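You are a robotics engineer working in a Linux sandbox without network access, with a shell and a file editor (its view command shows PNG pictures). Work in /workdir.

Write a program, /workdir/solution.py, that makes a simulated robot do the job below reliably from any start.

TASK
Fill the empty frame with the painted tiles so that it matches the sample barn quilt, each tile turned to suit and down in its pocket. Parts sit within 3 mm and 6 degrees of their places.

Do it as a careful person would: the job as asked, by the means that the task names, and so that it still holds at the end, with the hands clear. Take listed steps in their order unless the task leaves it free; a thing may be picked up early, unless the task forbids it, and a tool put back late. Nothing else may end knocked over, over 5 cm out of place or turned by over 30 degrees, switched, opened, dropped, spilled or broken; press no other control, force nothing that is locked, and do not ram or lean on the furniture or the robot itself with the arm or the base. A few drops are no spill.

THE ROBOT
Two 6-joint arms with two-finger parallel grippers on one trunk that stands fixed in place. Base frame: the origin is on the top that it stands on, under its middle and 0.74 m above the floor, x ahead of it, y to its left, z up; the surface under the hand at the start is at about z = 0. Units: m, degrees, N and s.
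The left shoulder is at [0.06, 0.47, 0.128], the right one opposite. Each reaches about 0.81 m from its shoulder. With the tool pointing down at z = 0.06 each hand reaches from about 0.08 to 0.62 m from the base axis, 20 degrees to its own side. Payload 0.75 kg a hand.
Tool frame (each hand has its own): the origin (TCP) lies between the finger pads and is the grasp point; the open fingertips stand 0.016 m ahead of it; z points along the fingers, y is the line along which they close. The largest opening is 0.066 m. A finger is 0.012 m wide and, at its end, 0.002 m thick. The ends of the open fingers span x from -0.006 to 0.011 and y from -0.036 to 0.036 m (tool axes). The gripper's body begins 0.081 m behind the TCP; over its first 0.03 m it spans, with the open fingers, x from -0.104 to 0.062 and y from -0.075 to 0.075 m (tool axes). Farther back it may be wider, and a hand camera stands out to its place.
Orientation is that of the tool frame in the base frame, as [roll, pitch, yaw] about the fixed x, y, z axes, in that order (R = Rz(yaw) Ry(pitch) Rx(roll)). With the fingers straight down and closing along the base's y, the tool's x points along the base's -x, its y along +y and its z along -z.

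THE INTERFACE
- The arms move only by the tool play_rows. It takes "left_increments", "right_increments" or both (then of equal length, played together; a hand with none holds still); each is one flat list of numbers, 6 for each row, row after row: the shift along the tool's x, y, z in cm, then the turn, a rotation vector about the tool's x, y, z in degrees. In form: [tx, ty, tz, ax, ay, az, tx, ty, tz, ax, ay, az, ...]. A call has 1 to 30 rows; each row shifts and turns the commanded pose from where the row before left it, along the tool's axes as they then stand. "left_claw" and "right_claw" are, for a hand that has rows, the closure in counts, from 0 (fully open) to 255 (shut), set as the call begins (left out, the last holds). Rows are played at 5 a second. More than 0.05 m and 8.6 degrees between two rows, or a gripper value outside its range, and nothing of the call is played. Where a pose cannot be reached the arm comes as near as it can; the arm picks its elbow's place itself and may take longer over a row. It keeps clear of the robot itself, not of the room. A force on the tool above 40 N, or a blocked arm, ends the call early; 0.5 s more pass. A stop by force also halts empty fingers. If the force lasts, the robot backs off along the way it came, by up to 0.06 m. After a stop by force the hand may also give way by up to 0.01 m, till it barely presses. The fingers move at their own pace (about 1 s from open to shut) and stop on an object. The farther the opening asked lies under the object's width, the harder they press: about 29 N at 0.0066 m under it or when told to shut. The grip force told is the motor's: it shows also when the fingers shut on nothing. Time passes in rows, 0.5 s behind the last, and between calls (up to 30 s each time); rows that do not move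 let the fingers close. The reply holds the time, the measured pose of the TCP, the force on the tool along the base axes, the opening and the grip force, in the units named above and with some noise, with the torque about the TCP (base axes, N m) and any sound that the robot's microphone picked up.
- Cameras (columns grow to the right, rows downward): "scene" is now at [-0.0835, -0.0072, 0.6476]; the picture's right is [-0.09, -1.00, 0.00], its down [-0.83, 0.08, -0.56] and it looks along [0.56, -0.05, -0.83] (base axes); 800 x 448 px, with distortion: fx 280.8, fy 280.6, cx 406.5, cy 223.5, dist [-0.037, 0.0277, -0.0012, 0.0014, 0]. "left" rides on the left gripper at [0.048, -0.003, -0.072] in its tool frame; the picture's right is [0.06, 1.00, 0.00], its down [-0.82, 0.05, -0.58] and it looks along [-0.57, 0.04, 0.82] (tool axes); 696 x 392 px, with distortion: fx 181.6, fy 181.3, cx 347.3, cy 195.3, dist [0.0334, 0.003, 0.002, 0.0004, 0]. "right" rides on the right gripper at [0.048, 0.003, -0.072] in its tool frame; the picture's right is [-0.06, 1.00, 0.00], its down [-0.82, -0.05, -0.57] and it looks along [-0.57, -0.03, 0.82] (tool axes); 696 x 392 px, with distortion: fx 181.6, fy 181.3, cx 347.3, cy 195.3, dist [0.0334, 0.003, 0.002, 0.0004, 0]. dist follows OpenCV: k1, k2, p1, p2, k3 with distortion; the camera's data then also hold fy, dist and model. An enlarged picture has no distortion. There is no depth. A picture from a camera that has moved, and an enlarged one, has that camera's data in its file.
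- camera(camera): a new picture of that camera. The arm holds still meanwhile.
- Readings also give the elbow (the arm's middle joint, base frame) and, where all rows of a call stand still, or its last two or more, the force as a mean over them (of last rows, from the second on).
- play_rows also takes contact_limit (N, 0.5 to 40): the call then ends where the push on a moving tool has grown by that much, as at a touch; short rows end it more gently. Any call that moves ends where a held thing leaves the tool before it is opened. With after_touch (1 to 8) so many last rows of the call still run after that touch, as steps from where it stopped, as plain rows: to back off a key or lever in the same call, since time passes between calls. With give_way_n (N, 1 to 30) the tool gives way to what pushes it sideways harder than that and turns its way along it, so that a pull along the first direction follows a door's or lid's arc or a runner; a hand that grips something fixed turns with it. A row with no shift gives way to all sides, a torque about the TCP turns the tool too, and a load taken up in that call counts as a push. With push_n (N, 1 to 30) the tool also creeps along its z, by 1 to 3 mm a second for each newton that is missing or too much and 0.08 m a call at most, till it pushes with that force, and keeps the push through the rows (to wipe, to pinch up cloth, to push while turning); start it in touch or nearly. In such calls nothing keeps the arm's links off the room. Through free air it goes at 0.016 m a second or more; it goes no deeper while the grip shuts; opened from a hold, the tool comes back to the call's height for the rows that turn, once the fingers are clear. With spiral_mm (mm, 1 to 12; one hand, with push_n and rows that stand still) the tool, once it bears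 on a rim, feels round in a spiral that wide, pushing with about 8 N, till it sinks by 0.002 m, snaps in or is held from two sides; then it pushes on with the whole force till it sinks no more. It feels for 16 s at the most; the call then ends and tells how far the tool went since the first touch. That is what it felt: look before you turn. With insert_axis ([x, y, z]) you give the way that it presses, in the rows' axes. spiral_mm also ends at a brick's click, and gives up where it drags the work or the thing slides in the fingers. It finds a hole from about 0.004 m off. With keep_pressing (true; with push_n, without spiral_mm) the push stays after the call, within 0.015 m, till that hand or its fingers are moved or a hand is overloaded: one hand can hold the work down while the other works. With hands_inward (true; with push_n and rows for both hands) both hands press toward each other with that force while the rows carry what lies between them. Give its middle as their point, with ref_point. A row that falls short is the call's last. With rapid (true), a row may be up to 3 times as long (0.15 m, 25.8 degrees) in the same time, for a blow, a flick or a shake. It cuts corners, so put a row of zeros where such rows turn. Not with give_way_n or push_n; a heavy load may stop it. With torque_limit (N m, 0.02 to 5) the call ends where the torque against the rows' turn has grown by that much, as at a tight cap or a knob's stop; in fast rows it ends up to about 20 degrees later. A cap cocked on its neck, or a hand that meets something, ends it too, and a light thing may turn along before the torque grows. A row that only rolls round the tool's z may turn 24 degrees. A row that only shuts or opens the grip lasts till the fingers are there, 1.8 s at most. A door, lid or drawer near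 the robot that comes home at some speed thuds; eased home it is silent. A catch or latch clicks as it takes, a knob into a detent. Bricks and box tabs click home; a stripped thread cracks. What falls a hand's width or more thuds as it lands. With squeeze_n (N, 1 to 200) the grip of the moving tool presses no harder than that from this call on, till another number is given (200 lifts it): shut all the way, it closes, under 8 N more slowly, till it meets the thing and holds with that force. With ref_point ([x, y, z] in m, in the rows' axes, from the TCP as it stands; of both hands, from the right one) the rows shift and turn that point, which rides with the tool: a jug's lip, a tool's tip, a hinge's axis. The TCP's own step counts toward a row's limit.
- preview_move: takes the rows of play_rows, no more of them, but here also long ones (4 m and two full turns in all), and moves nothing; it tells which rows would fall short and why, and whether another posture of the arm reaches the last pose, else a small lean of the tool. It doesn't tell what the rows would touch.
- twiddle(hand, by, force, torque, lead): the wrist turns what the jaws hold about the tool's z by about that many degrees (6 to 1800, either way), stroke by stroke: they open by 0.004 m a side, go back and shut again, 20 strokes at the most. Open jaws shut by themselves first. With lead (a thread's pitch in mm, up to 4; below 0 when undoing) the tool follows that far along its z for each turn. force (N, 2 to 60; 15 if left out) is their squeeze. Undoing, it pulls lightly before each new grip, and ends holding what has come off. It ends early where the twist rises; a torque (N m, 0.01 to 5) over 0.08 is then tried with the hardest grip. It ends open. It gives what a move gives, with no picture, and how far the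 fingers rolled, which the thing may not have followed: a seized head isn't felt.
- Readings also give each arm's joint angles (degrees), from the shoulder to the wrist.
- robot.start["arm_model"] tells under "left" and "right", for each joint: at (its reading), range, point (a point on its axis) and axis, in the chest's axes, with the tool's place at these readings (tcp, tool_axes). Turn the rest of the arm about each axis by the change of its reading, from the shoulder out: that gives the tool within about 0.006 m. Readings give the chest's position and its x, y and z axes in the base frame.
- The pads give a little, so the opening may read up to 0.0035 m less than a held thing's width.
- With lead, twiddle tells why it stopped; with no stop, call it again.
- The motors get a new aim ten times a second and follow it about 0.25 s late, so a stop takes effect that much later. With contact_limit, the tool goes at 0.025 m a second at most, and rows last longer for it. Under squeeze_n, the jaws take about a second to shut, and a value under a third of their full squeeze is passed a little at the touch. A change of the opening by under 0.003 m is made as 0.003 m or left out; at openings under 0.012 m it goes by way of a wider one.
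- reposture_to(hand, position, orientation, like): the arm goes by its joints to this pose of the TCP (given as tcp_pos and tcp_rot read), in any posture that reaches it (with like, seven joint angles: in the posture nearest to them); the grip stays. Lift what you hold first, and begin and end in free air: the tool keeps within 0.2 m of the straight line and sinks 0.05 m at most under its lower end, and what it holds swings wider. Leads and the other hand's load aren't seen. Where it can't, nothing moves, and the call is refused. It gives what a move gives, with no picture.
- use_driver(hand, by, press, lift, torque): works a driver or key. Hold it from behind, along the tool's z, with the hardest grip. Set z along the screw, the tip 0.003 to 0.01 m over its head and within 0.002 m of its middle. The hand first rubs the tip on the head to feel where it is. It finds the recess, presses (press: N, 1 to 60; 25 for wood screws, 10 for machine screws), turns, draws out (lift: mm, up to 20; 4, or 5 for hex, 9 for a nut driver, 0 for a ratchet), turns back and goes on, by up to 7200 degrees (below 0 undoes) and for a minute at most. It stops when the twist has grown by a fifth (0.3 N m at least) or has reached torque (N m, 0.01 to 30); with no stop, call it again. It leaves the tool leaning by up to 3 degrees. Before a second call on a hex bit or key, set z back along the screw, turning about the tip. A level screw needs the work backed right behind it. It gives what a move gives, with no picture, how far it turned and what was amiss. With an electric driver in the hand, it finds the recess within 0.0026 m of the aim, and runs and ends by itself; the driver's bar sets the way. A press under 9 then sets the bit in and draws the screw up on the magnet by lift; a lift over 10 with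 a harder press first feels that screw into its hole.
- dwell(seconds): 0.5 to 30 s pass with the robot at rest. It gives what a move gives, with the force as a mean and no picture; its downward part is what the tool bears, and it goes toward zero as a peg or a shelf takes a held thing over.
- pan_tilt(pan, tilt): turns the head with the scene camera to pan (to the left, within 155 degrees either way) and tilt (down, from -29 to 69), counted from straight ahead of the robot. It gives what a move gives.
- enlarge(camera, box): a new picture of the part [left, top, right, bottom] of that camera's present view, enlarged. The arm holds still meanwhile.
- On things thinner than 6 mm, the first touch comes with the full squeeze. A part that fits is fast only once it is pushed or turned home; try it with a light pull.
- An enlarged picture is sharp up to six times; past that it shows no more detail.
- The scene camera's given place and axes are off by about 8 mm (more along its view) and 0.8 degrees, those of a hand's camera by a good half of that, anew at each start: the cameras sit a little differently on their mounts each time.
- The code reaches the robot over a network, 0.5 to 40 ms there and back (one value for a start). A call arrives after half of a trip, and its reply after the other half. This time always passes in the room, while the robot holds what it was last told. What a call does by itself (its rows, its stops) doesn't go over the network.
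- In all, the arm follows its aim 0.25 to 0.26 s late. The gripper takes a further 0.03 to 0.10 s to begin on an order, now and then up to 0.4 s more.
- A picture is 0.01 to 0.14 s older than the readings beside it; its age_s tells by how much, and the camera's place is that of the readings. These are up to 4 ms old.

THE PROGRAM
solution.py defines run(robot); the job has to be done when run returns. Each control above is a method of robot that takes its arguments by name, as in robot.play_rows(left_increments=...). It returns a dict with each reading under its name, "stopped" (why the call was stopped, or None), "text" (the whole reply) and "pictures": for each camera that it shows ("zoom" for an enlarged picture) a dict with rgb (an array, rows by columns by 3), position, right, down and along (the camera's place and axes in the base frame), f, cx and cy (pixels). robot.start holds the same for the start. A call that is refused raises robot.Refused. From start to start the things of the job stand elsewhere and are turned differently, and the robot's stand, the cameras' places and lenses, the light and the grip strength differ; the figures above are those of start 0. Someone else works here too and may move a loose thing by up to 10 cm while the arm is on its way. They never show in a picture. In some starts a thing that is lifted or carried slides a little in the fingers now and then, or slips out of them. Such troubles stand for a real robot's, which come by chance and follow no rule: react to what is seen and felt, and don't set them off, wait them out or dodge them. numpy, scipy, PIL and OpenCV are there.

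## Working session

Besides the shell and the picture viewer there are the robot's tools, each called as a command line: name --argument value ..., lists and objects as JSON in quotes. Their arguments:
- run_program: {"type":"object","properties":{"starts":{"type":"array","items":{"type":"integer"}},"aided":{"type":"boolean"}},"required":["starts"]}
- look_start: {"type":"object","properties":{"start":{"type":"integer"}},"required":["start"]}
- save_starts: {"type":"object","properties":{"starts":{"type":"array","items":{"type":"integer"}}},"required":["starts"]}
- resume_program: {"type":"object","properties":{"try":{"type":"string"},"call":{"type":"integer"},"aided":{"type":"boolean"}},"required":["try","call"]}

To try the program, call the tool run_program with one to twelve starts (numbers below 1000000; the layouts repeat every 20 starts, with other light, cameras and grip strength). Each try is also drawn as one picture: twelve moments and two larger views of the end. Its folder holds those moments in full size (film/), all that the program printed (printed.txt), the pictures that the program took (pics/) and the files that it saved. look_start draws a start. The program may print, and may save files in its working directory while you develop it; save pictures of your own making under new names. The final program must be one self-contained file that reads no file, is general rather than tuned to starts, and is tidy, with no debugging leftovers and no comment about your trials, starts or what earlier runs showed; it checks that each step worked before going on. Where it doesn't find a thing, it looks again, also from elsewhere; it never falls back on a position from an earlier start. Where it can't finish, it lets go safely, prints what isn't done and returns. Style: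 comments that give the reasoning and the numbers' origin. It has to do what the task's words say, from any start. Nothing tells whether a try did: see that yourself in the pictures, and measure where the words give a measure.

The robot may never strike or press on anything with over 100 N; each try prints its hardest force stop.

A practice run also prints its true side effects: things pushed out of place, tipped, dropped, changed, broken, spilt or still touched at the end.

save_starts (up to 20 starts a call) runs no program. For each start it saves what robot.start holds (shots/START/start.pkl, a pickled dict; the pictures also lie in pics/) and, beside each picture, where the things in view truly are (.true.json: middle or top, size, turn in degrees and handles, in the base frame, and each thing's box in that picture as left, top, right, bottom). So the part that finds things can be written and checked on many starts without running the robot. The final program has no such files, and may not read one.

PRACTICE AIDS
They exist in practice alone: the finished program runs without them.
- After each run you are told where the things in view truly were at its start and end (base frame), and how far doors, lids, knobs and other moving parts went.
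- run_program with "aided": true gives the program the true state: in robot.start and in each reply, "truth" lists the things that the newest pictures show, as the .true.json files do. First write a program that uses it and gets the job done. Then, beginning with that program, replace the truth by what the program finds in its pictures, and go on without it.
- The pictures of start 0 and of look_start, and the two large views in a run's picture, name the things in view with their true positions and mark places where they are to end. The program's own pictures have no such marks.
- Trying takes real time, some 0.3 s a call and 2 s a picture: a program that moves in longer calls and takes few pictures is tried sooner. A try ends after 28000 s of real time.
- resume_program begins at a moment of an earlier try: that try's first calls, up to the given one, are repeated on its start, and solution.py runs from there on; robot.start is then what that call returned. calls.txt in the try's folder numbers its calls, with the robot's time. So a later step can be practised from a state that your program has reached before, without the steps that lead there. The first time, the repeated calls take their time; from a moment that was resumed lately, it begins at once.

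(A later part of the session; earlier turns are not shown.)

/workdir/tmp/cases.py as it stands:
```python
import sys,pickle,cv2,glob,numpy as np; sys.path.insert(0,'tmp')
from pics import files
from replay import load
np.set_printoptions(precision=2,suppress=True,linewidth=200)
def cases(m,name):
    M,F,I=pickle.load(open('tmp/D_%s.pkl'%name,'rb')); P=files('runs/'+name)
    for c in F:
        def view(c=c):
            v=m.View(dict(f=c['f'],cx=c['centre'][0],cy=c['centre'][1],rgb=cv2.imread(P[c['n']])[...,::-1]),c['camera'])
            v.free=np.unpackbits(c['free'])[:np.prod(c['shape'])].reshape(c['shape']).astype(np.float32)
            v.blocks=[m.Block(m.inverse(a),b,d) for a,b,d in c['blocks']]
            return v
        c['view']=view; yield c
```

```bash
cd /workdir && sed -n 1,420p src/d_job.py
```

```text
# ------------------------------------------------------------------- the job

GRIP_DEPTH = 6 * MM     # deeper, a finger would meet the rim or jam between two tiles
RELEASE_OPENING = 43 * MM
ENTRY_TILT = 3 * DEG    # puts one corner 2 mm under the next two
ENTRY_GAP = 2.1 * MM    # between that corner and its walls: three times the arm's scatter
LEANS = np.array([0, 10, -10, 20, -20, 30, -30]) * DEG
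HAND = Block(np.eye(4), (-0.104, -0.075, -0.2), (0.075, 0.075, -0.085))     # from the fingertips
HAND_CORNERS = np.array(list(itertools.product(*zip(HAND.low, HAND.high))))
HANDOVER_COST = 5       # against about 1 for a stretched arm, a leaning hand or a tight gap
MOST_STEPS = 70         # the job takes some twenty, handovers included
MOST_SETBACKS = 8       # in a row


class Tile:
    def __init__(self, kind, placed):
        self.kind, self.pose = kind, placed


def grip_pose(side, lean):
    """The fingertips in the tile's frame: on one of its four sides, leaning
    about the line along which they close."""
    return pose(-UP * GRIP_DEPTH, UP * side * np.pi / 2) @ DOWN @ pose(turn=(0, lean, 0))


def at_travel_height(tips):
    return shifted(tips, UP * max(0, TRAVEL_Z - tips[2, 3]))


def near_any(placed, tiles, distance=0.012):
    return any(np.linalg.norm(tile.pose[:2, 3] - placed[:2, 3]) < distance for tile in tiles)


class Job:
    def __init__(self, robot):
        self.robot = robot
        self.arms = [Arm(robot, "left"), Arm(robot, "right")]
        self.head = np.eye(4)   # how the head camera is off its stated seat
        self.overview = self.frame = self.pattern = self.sample = None
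        self.loose = []
        self.seated = {}
        self.failures = []      # (place, arm, what) of attempts that did not work
        self.surveyed = False   # nothing has been touched since the last survey

    # The head camera

    def head_view(self, low, high):
        """An enlarged view of a box of the room."""
        corners = np.array(list(itertools.product(*zip(low, high))))
        pixels = self.overview.project(corners)
        size = self.overview.free.shape[::-1]
        box = np.r_[np.maximum(pixels.min(0), 0), np.minimum(pixels.max(0), size)]
        picture = self.robot.enlarge(camera="scene", box=box.astype(int).tolist())["pictures"]["zoom"]
        return View(picture, camera_pose(picture) @ self.head)

    def find_frame_and_sample(self):
        for pan, tilt in ((0, 54), (-8, 48), (8, 60), (5, 50)):
            self.robot.pan_tilt(pan=pan, tilt=tilt)
            picture = self.robot.camera(camera="scene")["pictures"]["scene"]
            self.overview, self.head = View(picture, camera_pose(picture)), np.eye(4)
            view = self.head_view((0.14, -0.22, 0), (0.48, 0.22, 0.03))
            guess = spot_frame(view, pose((0.31, 0, FLOOR_Z)), (0.09, 0.14), np.arange(-24, 25, 3) * DEG)
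            fit = fit_edges(view, guess, frame_edges, (5, 3, 2, 1, 1), guess, spread(20, 3))
            if fit.share < 0.5:
                continue
            # The frame lies level on the board, which shows how the camera is off.
            self.frame = pose((*fit.pose[:2, 3], FLOOR_Z), UP * yaw_of(fit.pose))
            self.head = inverse(view.camera) @ self.frame @ inverse(fit.pose) @ view.camera
            sample = read_sample(self.head_view((0.52, -0.26, 0), (0.72, 0.26, 0.25)))
            if sample:
                self.pattern, self.sample = sample
                return
        raise Trouble("the frame or the sample was not found")

    def seat(self, pocket, frame=None):
        """The pose of the tile that belongs in the pocket."""
        frame = self.frame if frame is None else frame
        return frame @ pose(pocket_middle(pocket) + UP * TILE_HEIGHT, UP * self.pattern[pocket][1])

    def tiles(self):
        return self.loose + list(self.seated.values())

    def blocks(self, but=None, margin=0.0):
        return [tile_block(tile.pose, margin) for tile in self.tiles() if tile is not but]

    def missing_kinds(self):
        wanted = [kind for kind, _ in self.pattern.values()]
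        known = [tile.kind for tile in self.tiles()]
        return [kind for kind in KEY_COLOURS if known.count(kind) < wanted.count(kind)]

    def add_tiles(self, view, middle, half):
        """Adds the loose tiles that the view shows in a patch round middle."""
        view.hide(apply(self.sample, (SIDES + np.roll(SIDES, 1, 0)) * 2.1 * PITCH))
        view = view.behind(self.blocks() + frame_blocks(self.frame))
        found = []
        for kind in self.missing_kinds():
            for guess in spot_tiles(view, kind, (*middle, BOARD_Z + TILE_HEIGHT), half):
                if not near_any(guess, self.tiles()):
                    fit = fit_tile(view, guess, kind, spread((10, 10, 8), 15))
                    found.append((fit.share, Tile(kind, fit.pose)))
        for share, tile in sorted(found, key=lambda entry: -entry[0]):
            if share > 0.6 and not near_any(tile.pose, self.tiles()):
                self.loose.append(tile)

    def survey(self):
        """Checks that the seated tiles are still there and finds all the others."""
        for arm in self.arms:
            arm.park()
        self.loose = []
        if self.seated:
            middle = self.frame[:3, 3]
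            view = self.head_view(middle - (0.12, 0.12, 0), middle + (0.12, 0.12, 0.03))
            for pocket, tile in list(self.seated.items()):
                clear = view.behind(self.blocks(tile) + frame_blocks(self.frame))
                fit = fit_tile(clear, tile.pose, tile.kind, spread((3, 3, 1), 5))
                off = difference(tile.pose, fit.pose)
                if fit.share < 0.6 or np.linalg.norm(off[:2]) > 2.5 * MM or np.abs(off[3:]).max() > 4 * DEG:
                    del self.seated[pocket]
                    if fit.share > 0.6:
                        self.loose.append(Tile(tile.kind, fit.pose))
        for side in (1, -1):
            if self.missing_kinds():
                self.add_tiles(self.head_view((0.07, -0.04 * side, 0), (0.62, 0.58 * side, 0.03)),
                               (0.34, 0.28 * side), (0.27, 0.3))
        # What the head does not see, the hands look for from above.
        for arm in self.arms:
            for x, y in ((0.36, 0.46), (0.47, 0.27), (0.42, 0.08), (0.27, 0.04), (0.25, 0.24)):
                if self.missing_kinds():
                    arm.travel(pose((x, y * arm.outwards, 0.12)) @ DOWN, FULL_OPENING)
                    self.add_tiles(arm.look(WIDE_VIEW), (x, y * arm.outwards), (0.16, 0.16))
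            arm.park()
        self.surveyed = True

    # Calibration

    def calibrate(self, arm):
        """Finds the fingertips in the hand's picture, then looks at the frame from all round."""
        for y, z in ((0.3, 0.16), (0.36, 0.12), (0.24, 0.2), (0.5, 0.1)):
            arm.travel(pose((0.3, y * arm.outwards, z)) @ DOWN, FULL_OPENING)
            if arm.find_fingers():
                break
        else:
            raise Trouble(f"the {arm.side} fingertips were not found")
        good = 0
        # Shift from the frame's middle towards this arm's side, height, yaw and lean.
        for x, y, z, yaw, lean in ((-0.02, 0.06, 0.15, 0, 0), (0, 0.08, 0.1, -90, -15), (0.05, 0.05, 0.08, -160, 0),
                                   (-0.05, 0.03, 0.07, 60, 12), (-0.04, 0.07, 0.06, -30, 0),
                                   (-0.04, 0.05, 0.13, -45, 0), (0, 0.06, 0.12, -120, 0)):
            place = np.r_[self.frame[0, 3] + x, self.frame[1, 3] + y * arm.outwards, z]
            target = pose(place, UP * yaw * DEG * arm.outwards) @ DOWN @ pose(turn=(0, lean * DEG, 0))
            arm.travel(arm.drawn_in(target))
            view = arm.look()
            near = 0.05 if good == 0 else 0.018
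            guess = spot_frame(view, self.frame, (near, near), yaw_of(self.frame) + np.arange(-8, 9, 2) * DEG,
                               np.arange(-2, 3) * near / 4)
            fit = fit_edges(view, guess, frame_edges, (7, 5, 3, 2, 1, 1), guess, spread(15, 4))
            if fit.share > 0.55 and fit.count > 60:
                arm.learn_errors(fit, self.frame)
                good += 1
            if good == 4:
                break
        if good < 3:
            raise Trouble(f"the {arm.side} hand's camera did not find the frame")
        arm.park()

    # Planning

    def failed(self, placed, arm, what):
        return sum(np.linalg.norm(place - placed[:2, 3]) < 0.015 and (who, did) == (arm, what)
                   for place, who, did in self.failures)

    def hand_fits(self, arm, tips):
        """Whether the gripper's body clears the table, the easel and the arm's own foot."""
        body = Block(tips, HAND.low, HAND.high)
        easel = apply(self.sample, [(x, y, 0) for x in np.arange(-0.1, 0.12, 0.03)
                                    for y in np.arange(-0.1, 0.11, 0.04)])
        column = [(*arm.shoulder()[:2], z) for z in (0.05, 0.1, 0.15, 0.2)]
        return (apply(tips, HAND_CORNERS)[:, 2].min() > 0.042 and body.distance(easel).min() > 0.025
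                and body.distance(column).min() > 0.07)

    def finger_room(self, tile, side):
        """The widest opening, up to 56 mm, at which the fingers pass the tile's neighbours."""
        foot = pose(self.sample[:3, 3] * (1, 1, 0), UP * yaw_of(self.sample))
        blocks = [tile_block(other.pose) for other in self.tiles() if other is not tile
                  and np.linalg.norm(other.pose[:3, 3] - tile.pose[:3, 3]) < 0.08]
        blocks += frame_blocks(self.frame) + [Block(foot, (-0.06, -0.115, 0), (0.1, 0.115, 0.05))]
        for opening in np.arange(56, 43, -2) * MM:
            points = np.vstack([finger_points(opening, end, *np.meshgrid((-1, 1), (0, 1), (0, GRIP_DEPTH, 0.02)))
                                .reshape(-1, 3) for end in (-1, 1)])
            points = apply(tile.pose @ grip_pose(side, 0), points)
            if min(block.distance(points).min() for block in blocks) > 1.5 * MM:
                break
        return opening

    def pick_costs(self, arm, tile):
        """{(side, lean): cost} of the grips with which the arm can take the tile."""
        costs = {}
        if np.linalg.norm(tile.pose[:3, 3] - arm.shoulder()) > 0.75:
            return costs
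        for side in range(4):
            tightness = (56 * MM - self.finger_room(tile, side)) / (6 * MM)
            for lean in LEANS:
                tips = tile.pose @ grip_pose(side, lean)
                cost = max(arm.strain(tips), arm.strain(at_travel_height(tips)))
                if cost < np.inf and tilt_of(tips) < 40 * DEG and self.hand_fits(arm, tips):
                    costs[side, lean] = (cost + tightness ** 2 + (lean / (20 * DEG)) ** 2
                                         + 2 * self.failed(tile.pose, arm, ("pick", side)))
        return costs

    def place_costs(self, arm, pocket):
        """{(side, lean): cost} of the grips with which the arm can fill the pocket."""
        costs = {}
        seat = self.seat(pocket)
        for side, lean in itertools.product(range(4), LEANS[:5]):
            tips = self.entry(pocket, self.frame, ENTRY_GAP, 0) @ grip_pose(side, lean)
            cost = max(arm.strain(tips), arm.strain(at_travel_height(tips)))
            if cost < np.inf:
                beside = sum(near_any(shifted(seat, end * PITCH * tips[:3, 1]), self.seated.values())
                             for end in (-1, 1))
                costs[side, lean] = (cost + 0.5 * beside + (lean / (10 * DEG)) ** 2
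                                     + 2 * self.failed(seat, arm, "insert"))
        return costs

    def best_way(self, picks, places):
        """(cost, arm, grip, direct): straight into the pocket, or else to be handed over."""
        ways = [(np.inf, None, None, False)]
        easiest = min([cost for arm in self.arms for cost in places[arm].values()], default=0)
        for arm in self.arms:
            for grip, cost in picks[arm].items():
                ways.append((cost + places[arm].get(grip, np.inf), arm, grip, True))
                ways.append((cost + HANDOVER_COST + easiest, arm, grip, False))
        return min(ways, key=lambda way: way[0])

    def plan(self):
        """The next pocket, its tile, and the best way to take it there.

        Pockets are filled row by row, so that one finger always has a free
        side. Tiles are shared out so that few have to change hands.
        """
        empty = [pocket for pocket in POCKETS if pocket not in self.seated]
        for pocket in empty:
            kind = self.pattern[pocket][0]
            tiles = [tile for tile in self.loose if tile.kind == kind]
            pockets = [p for p in empty if self.pattern[p][0] == kind]
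            picks = [{arm: self.pick_costs(arm, tile) for arm in self.arms} for tile in tiles]
            places = [{arm: self.place_costs(arm, p) for arm in self.arms} for p in pockets]
            # When tiles are short, the earlier pockets get them.
            costs = np.array([[min(self.best_way(a, b)[0] + 20 * k, 1000) for k, b in enumerate(places)]
                              for a in picks]).reshape(len(tiles), len(pockets))
            for t, p in zip(*linear_sum_assignment(costs)):
                if pockets[p] == pocket and costs[t, p] < 1000:
                    return pocket, tiles[t], self.best_way(picks[t], places[p])
        raise Trouble("no tile in reach for the empty pockets")

    def take_turn(self, arm):
        """Only one arm at a time works over the board."""
        for other in self.arms:
            if other is not arm:
                other.park()

    # Taking and carrying

    def refind(self, arm, tile, search):
        """Measures a loose tile with the hand's camera."""
        view = arm.look().behind(self.blocks(tile) + frame_blocks(self.frame))
        guesses = [tile.pose]
        if search:
            for guess in spot_tiles(view, tile.kind, tile.pose[:3, 3], (0.025, 0.025)):
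                turn = UP * wrapped(yaw_of(guess) - yaw_of(tile.pose))
                guesses.insert(0, pose(guess[:3, 3], pose(turn=turn)[:3, :3] @ tile.pose[:3, :3]))
        best = Fit(tile.pose, 0.0, 0, None)
        for guess in guesses:
            best = max(best, fit_tile(view, guess, tile.kind, spread(10, 12)), key=lambda fit: fit.share)
            if best.share > 0.85:
                break
        if best.share < 0.65 or abs(wrapped(yaw_of(best.pose) - yaw_of(tile.pose))) > 20 * DEG:
            raise Trouble(f"the {tile.kind} tile is not where it was")
        tile.pose = best.pose

    def pick(self, arm, tile, grip):
        """Looks from above, again from close by, and takes the tile."""
        hold = grip_pose(*grip)
        self.take_turn(arm)
        self.failures.append((tile.pose[:2, 3], arm, ("pick", grip[0])))
        opening = self.finger_room(tile, grip[0])
        arm.travel(at_travel_height(tile.pose @ pose(UP * 0.03) @ hold if tile.pose[2, 3] > 0.04
                                    else tile.pose @ hold), opening)
        self.refind(arm, tile, search=True)
        arm.move((tile.pose @ pose(UP * (GRIP_DEPTH + 9 * MM)) @ hold, 7 * MM))
        self.refind(arm, tile, search=False)
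        self.surveyed = False
        if opening < 50 * MM:
            arm.place(tile.pose @ pose(UP * (GRIP_DEPTH + 3 * MM)) @ hold, 2 * MM, 0.6 * MM)
        arm.move((tile.pose @ pose(UP * 0.5 * MM) @ hold, 3 * MM), fine=True)
        for _ in range(2):
            if (inverse(tile.pose) @ arm.tips())[2, 3] > 1.3 * MM - GRIP_DEPTH:
                arm.move((tile.pose @ hold, 1 * MM), fine=True, touching=True)
        if (inverse(tile.pose) @ arm.tips())[2, 3] > 2.5 * MM - GRIP_DEPTH:
            raise Trouble("the fingers did not get down beside the tile")
        slip = difference(inverse(hold), inverse(arm.tips()) @ tile.pose)
        # Closing centres the tile and squares it with the pads.
        arm.tile, arm.held = tile, inverse(hold) @ pose(slip[:3] * (1 - np.abs(hold[:3, 1]).round()))
        self.loose.remove(tile)
        arm.set_opening(0)
        if not arm.grips():
            raise Trouble("the fingers did not close on the tile's sides")
        self.failures.pop()

    def measure_held(self, arm, view):
        """Measures the held tile, which may have slid or tipped between the pads."""
        tips = arm.tips()
        across = np.abs(arm.held[1, :3]).round()
        sigma = np.r_[5 * MM - 4.3 * MM * across, 1.5 * DEG + 8 * DEG * across]
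        fit = fit_tile(view, tips @ arm.held, arm.tile.kind, sigma)
        for slide in (8 * MM, -8 * MM, 15 * MM, -15 * MM):
            if fit.share < 0.75:
                other = fit_tile(view, tips @ pose((slide, 0, 0)) @ arm.held, arm.tile.kind, 2 * sigma)
                fit = max(fit, other, key=lambda f: f.share)
        if fit.share < 0.6 or not arm.grips():
            raise Trouble("the tile does not sit in the fingers")
        arm.held = inverse(tips) @ fit.pose

    def let_go(self, arm, opening):
        arm.set_opening(opening)
        arm.tile = None
        here = arm.tips()
        arm.move((here @ pose(-UP * 8 * MM), 3 * MM), (arm.drawn_in(shifted(here, UP * 0.028), 0), 7 * MM),
                 touching=True)

    def set_down(self, arm):
        """Lays the held tile on the table before the board, where both arms reach."""
        tile = arm.tile
        spots = [pose((self.frame[0, 3] - 0.172, y, TILE_HEIGHT))
                 for y in sorted(np.arange(-4, 5) * 0.03, key=lambda y: abs(y - 0.01 * arm.outwards))]
        spot = max(spots, key=lambda spot: min([0.07] + [np.linalg.norm(spot[:2, 3] - other.pose[:2, 3])
                                                         for other in self.loose]))
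        options = [spot @ pose(turn=UP * yaw) for yaw in np.arange(0, 360, 15) * DEG]
        spot = min(options, key=lambda option: arm.strain(shifted(option, UP * 0.06) @ inverse(arm.held))
                   + 0.1 * abs(wrapped(yaw_of(option @ inverse(arm.held) @ DOWN))))
        arm.travel(shifted(spot, UP * 0.012) @ inverse(arm.held))
        with contextlib.suppress(Trouble):      # it has to be put down even so
            self.measure_held(arm, arm.look())
        # The table is known by the hand's staying behind its aim.
        for depth in (5, 10, 15):
            arm.move((shifted(spot, -UP * depth * MM) @ inverse(arm.held), 2.5 * MM), fine=True, touching=True)
            if (arm.tips() @ arm.held)[2, 3] > spot[2, 3] - (depth - 3) * MM:
                break
        tile.pose = arm.tips() @ arm.held
        arm.play([arm.joints + arm.band(arm.joints)[0]])
        self.loose.append(tile)
        self.let_go(arm, 52 * MM)

    # Seating

    def measure_frame(self, view, tile_pose):
        """The frame as the arm's model places it near this pose."""
        clear = view.behind(self.blocks(margin=1.5 * MM) + [tile_block(tile_pose, 1.5 * MM)])
        return fit_edges(clear, self.frame, frame_edges, (3, 2, 1, 0.7), self.frame, spread(1.0, 0.35))

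    def entry(self, pocket, frame, gap, height):
        """The tile tipped towards one corner, which stands gap off its two walls
        and height over the floor. That corner points to a rim if there is one,
        else away from the neighbours that are already in."""
        low = np.array([1 if pocket[0] == 0 else -1, 1 if pocket[1] == 0 else -1, 0])
        corner = pocket_middle(pocket) + low * (HALF_POCKET - gap) + UP * height
        return (frame @ pose(corner, ENTRY_TILT * np.cross(UP, low))
                @ pose(UP * TILE_HEIGHT - low * HALF_TILE, UP * self.pattern[pocket][1]))

    def insert(self, arm, pocket):
        """Lowers one corner into the pocket, slides it to the walls, and goes down."""
        tile, frame = arm.tile, self.frame

        def tips_at(gap, height):
            return self.entry(pocket, frame, gap, height) @ inverse(arm.held)

        over = TILE_HEIGHT + 10 * MM
        self.failures.append((self.seat(pocket)[:2, 3], arm, "insert"))
        arm.travel(tips_at(ENTRY_GAP, over))
        for attempt in range(3):
            view = arm.look()
            self.measure_held(arm, view)
            fit = self.measure_frame(view, arm.tips() @ arm.held)
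            in_hand = inverse(arm.tips()) @ fit.pose
            if fit.count > 25:
                arm.learn_errors(fit, self.frame)
            frame = arm.tips() @ in_hand
            arm.place(tips_at(ENTRY_GAP, TILE_HEIGHT + 3 * MM), 3 * MM, 1.2 * MM)
            arm.place(tips_at(ENTRY_GAP, RIM_HEIGHT + 2 * MM), 2.5 * MM, 0.9 * MM)
            # The tipped tile meets the dividers with its low corner 6 mm up. The
            # aim goes beyond the walls by twice the arm's scatter, more on a retry.
            beyond = -(1.3 + 0.6 * attempt) * MM
            arm.move((tips_at(ENTRY_GAP, 4.7 * MM), 2 * MM), (tips_at(beyond, 4.2 * MM), 1.2 * MM),
                     (tips_at(beyond / 2, 1.5 * MM), 1.5 * MM), (tips_at(0.5 * MM, -1.5 * MM), 2 * MM),
                     fine=True, touching=True)
            self.measure_held(arm, arm.look().behind(self.blocks() + frame_blocks(frame)))
            heights = apply(inverse(frame), foot_corners(arm.tips() @ arm.held))[:, 2]
            if heights.max() < DIVIDER_HEIGHT - 1.5 * MM or (attempt == 2 and heights.min() < DIVIDER_HEIGHT):
                break
            arm.move((shifted(arm.tips(), UP * (over - heights.min())), 4 * MM), touching=True)
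        else:
            raise Trouble("the tile does not go into its pocket")
        tile.pose = arm.tips() @ arm.held
        self.let_go(arm, RELEASE_OPENING)
        self.settle(arm, tile, pocket)
        self.failures.pop()

    def settle(self, arm, tile, pocket):
        """Checks that the tile lies flat in its pocket, and rubs it home if not."""
        for attempt in range(4):
            view = arm.look()
            frame = self.measure_frame(view, tile.pose).pose
            seat = self.seat(pocket, frame)
            view = view.behind(self.blocks(tile) + frame_blocks(frame))
            fit = fit_tile(view, seat, tile.kind, spread(5, 8))
            if fit.share < 0.85:
                fit = max(fit, fit_tile(view, tile.pose, tile.kind, spread(5, 8)), key=lambda f: f.share)
            off = difference(seat, fit.pose)
            if fit.share < 0.6 or np.abs(off[:2]).max() > 0.01 or abs(off[5]) > 15 * DEG:
                break
```

```bash
cd /workdir && sed -n '421,$p' src/d_job.py; cat src/z_dev.py
```

```text
            # The pocket leaves 0.5 mm of play; a tile that sticks stands 3 mm high and 8 degrees askew.
            if np.abs(off[:3]).max() < 1.6 * MM and np.abs(off[3:]).max() < 3.5 * DEG:
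                tile.pose = self.seat(pocket)
                self.seated[pocket] = tile
                return
            tile.pose = fit.pose
            if attempt < 3:
                self.rub_home(arm, tile, seat)
        raise Trouble("the tile does not lie flat in its pocket")

    def rub_home(self, arm, tile, seat):
        """Presses on the tile's high side, drags it over its pocket and circles there."""
        self.surveyed = False
        normal = tile.pose[:3, 2]
        hand = pose(turn=arm.tips()[:3, :3])
        high = -7 * MM * normal * (1, 1, 0) / max(np.linalg.norm(normal[:2]), 3 * DEG)
        touch = shifted(hand, tile.pose[:3, 3] + high)
        turn = pose(turn=UP * wrapped(yaw_of(seat) - yaw_of(tile.pose)))
        # 4 mm beyond the touch, the soft arm presses with some 4 N.
        home = shifted(turn @ hand, seat[:3, 3] + high - UP * 3 * MM)
        circle = [(shifted(home, 2.5 * MM * np.array([np.cos(a), np.sin(a), 0])), 1.5 * MM)
                  for a in np.arange(7) * np.pi / 3]
        arm.move((shifted(touch, UP * 9 * MM), 4 * MM), opening=14 * MM)
        arm.move((shifted(touch, -UP * 3 * MM), 2.5 * MM), (home, 1.5 * MM), *circle, (home, 1.5 * MM),
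                 fine=True, touching=True)
        arm.move((shifted(home, UP * 0.025), 5 * MM), touching=True)
        arm.set_opening(50 * MM)

    def inspect(self, tile, pocket):
        """Has the nearer hand settle a tile that the head saw at its own pocket."""
        above = [(arm, shifted(self.seat(pocket) @ grip_pose(side, lean), UP * 0.028))
                 for arm in self.arms for side in range(4) for lean in LEANS[:3]]
        arm, tips = min(above, key=lambda way: way[0].strain(at_travel_height(way[1])) + 10 * tilt_of(way[1]))
        self.take_turn(arm)
        self.failures.append((self.seat(pocket)[:2, 3], None, "settle"))
        self.loose.remove(tile)
        arm.travel(tips, 50 * MM)
        self.settle(arm, tile, pocket)
        self.failures.pop()

    def own_pocket(self, tile):
        """The empty pocket in which the tile lies, if it is the right one and rightly turned."""
        for pocket in POCKETS:
            seat = self.seat(pocket)
            if (pocket not in self.seated and self.pattern[pocket][0] == tile.kind and near_any(seat, [tile], 0.01)
                    and abs(difference(seat, tile.pose)[5]) < 15 * DEG and self.failed(seat, None, "settle") < 2):
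                return pocket
        return None

    # The course of the job

    def step(self):
        """Clears a stray tile off the frame, else settles one, else fills the next pocket."""
        on_frame = [tile for tile in self.loose
                    if np.abs((inverse(self.frame) @ tile.pose)[:2, 3]).max() < 2 * PITCH + 1.2 * HALF_TILE]
        strays = [tile for tile in on_frame if self.own_pocket(tile) is None]
        if strays:
            tile = max(strays, key=lambda stray: stray.pose[2, 3])
            _, arm, grip, _ = self.best_way({arm: self.pick_costs(arm, tile) for arm in self.arms},
                                            {arm: {} for arm in self.arms})
            if arm is None:
                raise Trouble("a stray tile on the frame is out of reach")
            self.pick(arm, tile, grip)
            self.set_down(arm)
            self.survey()
        elif on_frame:
            self.inspect(on_frame[0], self.own_pocket(on_frame[0]))
        else:
            pocket, tile, (_, arm, grip, direct) = self.plan()
            self.pick(arm, tile, grip)
            if direct:
                self.insert(arm, pocket)
            else:
                self.set_down(arm)

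    def free_hands(self):
        """Puts down whatever is still held and takes both arms out of the way."""
        for arm in self.arms:
            if arm.tile and not arm.grips():
                # It has slipped out, or is pinched askew at the place where it lay.
                arm.tile = None
                arm.set_opening(max(arm.gap + 6 * MM, 12 * MM))
            arm.regain_aim()
            if arm.tile:
                self.set_down(arm)
        for arm in self.arms:
            arm.park()

    def do(self):
        for arm in self.arms:
            arm.reposture(arm.parking)
        self.find_frame_and_sample()
        for arm in self.arms:
            self.calibrate(arm)
        setbacks, upset = 0, True
        for _ in range(MOST_STEPS):
            done = len(self.seated)
            try:
                if upset or (done == len(POCKETS) and not self.surveyed):
                    self.free_hands()
                    self.survey()
                    upset = False
                if len(self.seated) == len(POCKETS):
                    return
                self.step()
            except (Trouble, self.robot.Refused) as trouble:
                print("Looking again:", trouble)
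                setbacks, upset = setbacks + 1, True
            if len(self.seated) > done:
                setbacks = 0
            if setbacks == MOST_SETBACKS:
                return


def run(robot):
    job = Job(robot)
    for part in (job.do, job.free_hands):
        try:
            part()
        except (Trouble, robot.Refused) as trouble:
            print("Stopped:", trouble)
    missing = [pocket for pocket in POCKETS if pocket not in job.seated]
    print(f"Not done: pockets (row, column) {missing}." if missing else "The quilt is complete.")


# ---- development hooks (never part of the final program)
import pickle, time, traceback
_LOG = []; _OUT = []; _N = [0]; _FAULT = {}
np.set_printoptions(precision=2, suppress=True, linewidth=220)
def _say(*a):
    _OUT.append('%d ' % _N[0] + ' '.join(str(x) for x in a))
class _Rec:
    def __init__(s, robot):
        s._r = robot; s.start = robot.start; s.Refused = robot.Refused
    def __getattr__(s, name):
        def call(**kw):
            r = getattr(s._r, name)(**kw); _N[0] += 1
            q = dict(r); q['pictures'] = {k: {a: b for a, b in p.items() if a != 'rgb'} for k, p in r['pictures'].items()}
            _LOG.append((name, kw, q))
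            if r.get('stopped'): _say('STOPPED', r['stopped'])
            return r
        return call
def _d(v): return np.r_[v[:3] / MM, v[3:] / DEG].round(1)
def _wd(a, b): return _d(twist(a, b))
def _hook(owner, name, after=None, before=None):
    f = owner[name] if isinstance(owner, dict) else getattr(owner, name)
    def g(*a, **k):
        if before: before(*a, **k)
        r = f(*a, **k)
        if after: after(r, *a, **k)
        return r
    owner.__setitem__(name, g) if isinstance(owner, dict) else setattr(owner, name, g)
def _moved(r, s, *legs, **k):
    t = legs[-1][0]
    _say('  move', s.side[0], (t[:3, 3] / MM).round(0), 'err', _wd(t, s.tips()), 'el', round(s.joints[2] / DEG), 'F', _LOG[-1][2].get(s.side + '_contact_force'), 'gap', round(s.gap / MM, 1), 'fine' if k.get('fine') else '', 'T' if k.get('touching') else '')
_hook(Arm, 'move', _moved)
_hook(Arm, 'set_opening', lambda r, s, o: _say('  claw', round(o / MM), round(s.gap / MM, 1), _LOG[-1][2][s.side + '_finger_force'], (s.tips()[:3, 3] / MM).round(1)))
_hook(Arm, 'find_fingers', lambda r, s: _say('fingers', r, s.mount[:3, 3] / MM))
_hook(Arm, 'learn_errors', before=lambda s, fit, frame: _say('  frame', s.side[0], round(fit.share, 2), fit.count, _d(difference(frame, fit.pose))))
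_hook(Job, 'calibrate', lambda r, s, a: _say('cal', _d(a.errors[:6]), a.errors[6:10] / DEG, _d(a.errors[10:16]), a.errors[16:] / DEG, 'band', a.band_errors / DEG))
_hook(Job, 'survey', lambda r, s: _say('survey', len(s.seated), len(s.loose), ' '.join('%s%d,%d,%d/%d' % (t.kind[0], *(t.pose[:3, 3] / MM).round(), round(tilt_of(t.pose) / DEG)) for t in s.loose)))
_hook(Job, 'pick', before=lambda s, a, t, g: _say('PICK', a.side, t.kind, (t.pose[:3, 3] / MM).round(), 'tilt', round(tilt_of(t.pose) / DEG), g[0], round(g[1] / DEG), 't', [r for r in _LOG if 'time_s' in r[2]][-1][2]['time_s']))
_hook(Job, 'insert', before=lambda s, a, p: _say('INSERT', p, 'yaw', round(yaw_of(s.seat(p) @ inverse(a.held) @ DOWN) / DEG)))
_hook(Job, 'set_down', before=lambda s, a: _say('SETDOWN'))
_hook(Job, 'rub_home', before=lambda s, a, t, seat: _say('RUB', _d(difference(seat, t.pose))))
_hook(Job, 'inspect', before=lambda s, t, p: _say('INSPECT', p))
_H = [None]
_hook(Job, 'measure_held', lambda r, s, a, v: _say('  held', (a.held[:3, 3] / MM).round(1), 'change', _wd(_H[0], a.held), 'feet', (apply(inverse(s.frame), foot_corners(a.tips() @ a.held))[:, 2] / MM).round(1)), lambda s, a, v: _H.__setitem__(0, a.held))
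_hook(globals(), 'fit_tile', lambda r, v, g, *a, **k: (v.camera[2, 3] < .4 or a[1][2] < .002) and _say('    tile' if v.camera[2, 3] < .4 else '    headtile', round(r.share, 2), r.count, _wd(g, r.pose), 'z', round(r.pose[2, 3] / MM, 1)))
_print = print
def print(*a): _say('PRINT', *a); _print(_N[0], *a)
_run = run
def run(robot):
    t0 = time.time(); c0 = time.process_time()
    try: _run(_Rec(robot))
    except Exception: _say(traceback.format_exc()); _print(traceback.format_exc()[-600:])
    finally:
        _print('calls', _N[0], 'real', round(time.time() - t0), 'cpu', round(time.process_time() - c0), *['%s %d' % (k, sum(k in l for l in _OUT)) for k in ('INSERT', 'SETDOWN', 'RUB', 'INSPECT', 'survey')])
        if type(robot).__name__ != 'Replay':
            pickle.dump((robot.start, _LOG), open('log.pkl', 'wb')); open('trace.txt', 'w').write('\n'.join(_OUT) + '\n')
```

```bash
cd /workdir && ls runs tmp | head -150 | tr '\n' ' '; echo; grep -l spiral runs/*/calls.txt 2>/dev/null; grep -l push_n runs/*/calls.txt 2>/dev/null; head -c 600 runs/011_start0/calls.txt; cat tmp/dump2.py tmp/q3.py
```

```text
runs: 002_start1 003_start0 004_start0 005_start0 006_start0 007_start0 007_start10 007_start13 007_start16 007_start17 007_start3 007_start7 007_start9 008_start3 009_start0 009_start10 009_start16 009_start3 010_start0 010_start10 010_start16 010_start3 011_start0 011_start10 011_start16 011_start3  tmp: D_011_start0.pkl D_011_start10.pkl D_011_start16.pkl D_011_start3.pkl a.png b.png base.py cal0.pkl cal0.py cal1.py cams.py cases.py col.py d2.py d3.py d4.py dump.py dump2.py dyn.py exp_tail.py fing.py geo0.py hy.py hy2.py lag.py lag2.py lag3.py m0.png m1.png m2.png m3.png m4.png mont.py ov.py pics.py plot.py q1.py q10.py q2.py q3.py q4.py q5.py q6.py q7.py q8.py q9.py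 replay.py s1.py set sets.pkl show.py t1.py t2.py v1.py v2.py v3.py v4.py v5.py x.npy 
1 1.5 s reposture_to
2 3.1 s reposture_to
3 4.2 s pan_tilt
4 4.2 s camera
5 4.3 s enlarge
6 4.5 s enlarge
7 10.5 s play_rows
8 10.6 s enlarge
9 16.3 s play_rows
10 16.3 s enlarge
11 20.9 s play_rows
12 21.0 s enlarge
13 24.5 s play_rows
14 24.6 s enlarge
15 31.4 s play_rows
16 32.7 s play_rows
17 32.8 s enlarge
18 39.6 s play_rows
19 41.5 s play_rows
20 44.7 s play_rows
21 44.7 s enlarge
22 48.0 s play_rows
23 48.0 s enlarge
24 53.0 s play_rows
25 53.0 s enlarge
26 56.5 s play_rows
27 56.6 s enlarge
28 63.4 s play_rows
29 64.7 s play_rows
30 64.7 s enlarge
31 70.9 s play_rows
32 70.9 s enlarge"""dump2.py RUN: replays a run with its own program; saves moves and tile fits."""
import sys,pickle,copy,numpy as np; sys.path.insert(0,'tmp')
from replay import *
run=sys.argv[1]; m=load(run+'/solution.py'); M=[]; F=[]; I=[]
play=m.Arm.play; move=m.Arm.move; st={}
def mv(s,*legs,**k):
    st['k']=k; st['legs']=legs
    try: return move(s,*legs,**k)
    finally: st.clear()
def pl(s,aims,opening=None):
    d=dict(n=m._N[0],side=s.side,q0=s.joints.copy(),aim0=s.aim.copy(),aims=np.array(aims),k=st.get('k'),held=s.tile is not None,band=s.band(s.joints),be=s.band_errors.copy(),known=s.aim_known)
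    if st: d['target']=st['legs'][-1][0]; d['nlegs']=len(st['legs'])
    play(s,aims,opening)
    r=m._LOG[-1][2]
    d.update(q1=s.joints.copy(),J=s.tcp(s.joints)[1],W=np.r_[r[s.side+'_contact_force'],r[s.side+'_torque']],tips=s.tips(),band1=s.band(s.joints),t=r['time_s'])
    M.append(d)
m.Arm.play=pl; m.Arm.move=mv
ft=m.fit_tile
def f(view,guess,kind,sigma):
    r=ft(view,guess,kind,sigma)
    if view.camera[2,3]<.4:
        F.append(dict(n=m._N[0],camera=view.camera,f=view.f,centre=view.centre,free=np.packbits(view.free>.5),shape=view.free.shape,blocks=[(b.into,b.low,b.high) for b in view.blocks],guess=guess,kind=kind,sigma=sigma,pose=r.pose,share=r.share,caller=sys._getframe(1).f_code.co_name))
    return r
m.fit_tile=f
en=m.Job.entry
def e(s,pocket,frame,gap,height):
    st2.update(pocket=pocket,frame=frame); return en(s,pocket,frame,gap,height)
st2={}; m.Job.entry=e
mh=m.Job.measure_held
def h(s,arm,view):
    mh(s,arm,view)
    if sys._getframe(1).f_code.co_name=='insert': I.append(dict(n=m._N[0],pocket=st2['pocket'],frame=st2['frame'],tips=arm.tips(),held=arm.held,yaw=s.pattern[st2['pocket']][1],el=arm.joints[2],side=arm.side))
m.Job.measure_held=h
replay(m,run); pickle.dump((M,F,I),open('tmp/D_%s.pkl'%run.strip('/').split('/')[-1],'wb')); print(run,m._N[0],len(M),len(F),len(I))
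from cases import *
m=load('solution.py'); D=m.DEG
rows=[]
for name in sys.argv[1:]:
    M,F,I=pickle.load(open('tmp/D_%s.pkl'%name,'rb'))
    byn={d['n']+1:d for d in M}
    prev=None
    for i in I:
        d=byn.get(i['n']-1)
        if d is None or not d['k'] or not (d['k'].get('fine') and d['k'].get('touching')): prev=i; continue
        p=i['pocket']; low=np.array([1 if p[0]==0 else -1,1 if p[1]==0 else -1])
        def corners(T):
            c=m.apply(m.inverse(i['frame']),m.foot_corners(T))-m.pocket_middle(p); c[:,:2]*=low
            o=[np.argmax(c[:,0]*a+c[:,1]*b) for a,b in((1,1),(-1,1),(1,-1),(-1,-1))]
            return c[o]*1000
        c=corners(i['tips']@i['held']); d0=byn[i['n']-2]; c0=corners(d0['tips']@prev['held'])
        ax='x' if abs(i['tips'][0,1])>.7 else 'y'
        ok=c[:,2].max()<6.6
        rows.append((i['el']/D,'%s %d %s %s el %3d lean %2d close %s | start gap %s z %.1f | gap %s far %s z %s yaw %.1f %s'%(name[4:],i['n'],p,i['side'][0],i['el']/D,m.tilt_of(i['tips'])/D,ax,(20.5-c0[0,:2]).round(1),c0[0,2],(20.5-c[0,:2]).round(1),(20.5+c[3,:2]).round(1),c[:,2].round(1),m.wrapped(m.yaw_of(m.inverse(i['frame'])@i['tips']@i['held'])-i['yaw'])/D,'' if ok else 'FAIL')))
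for r in sorted(rows): print(r[1])
```

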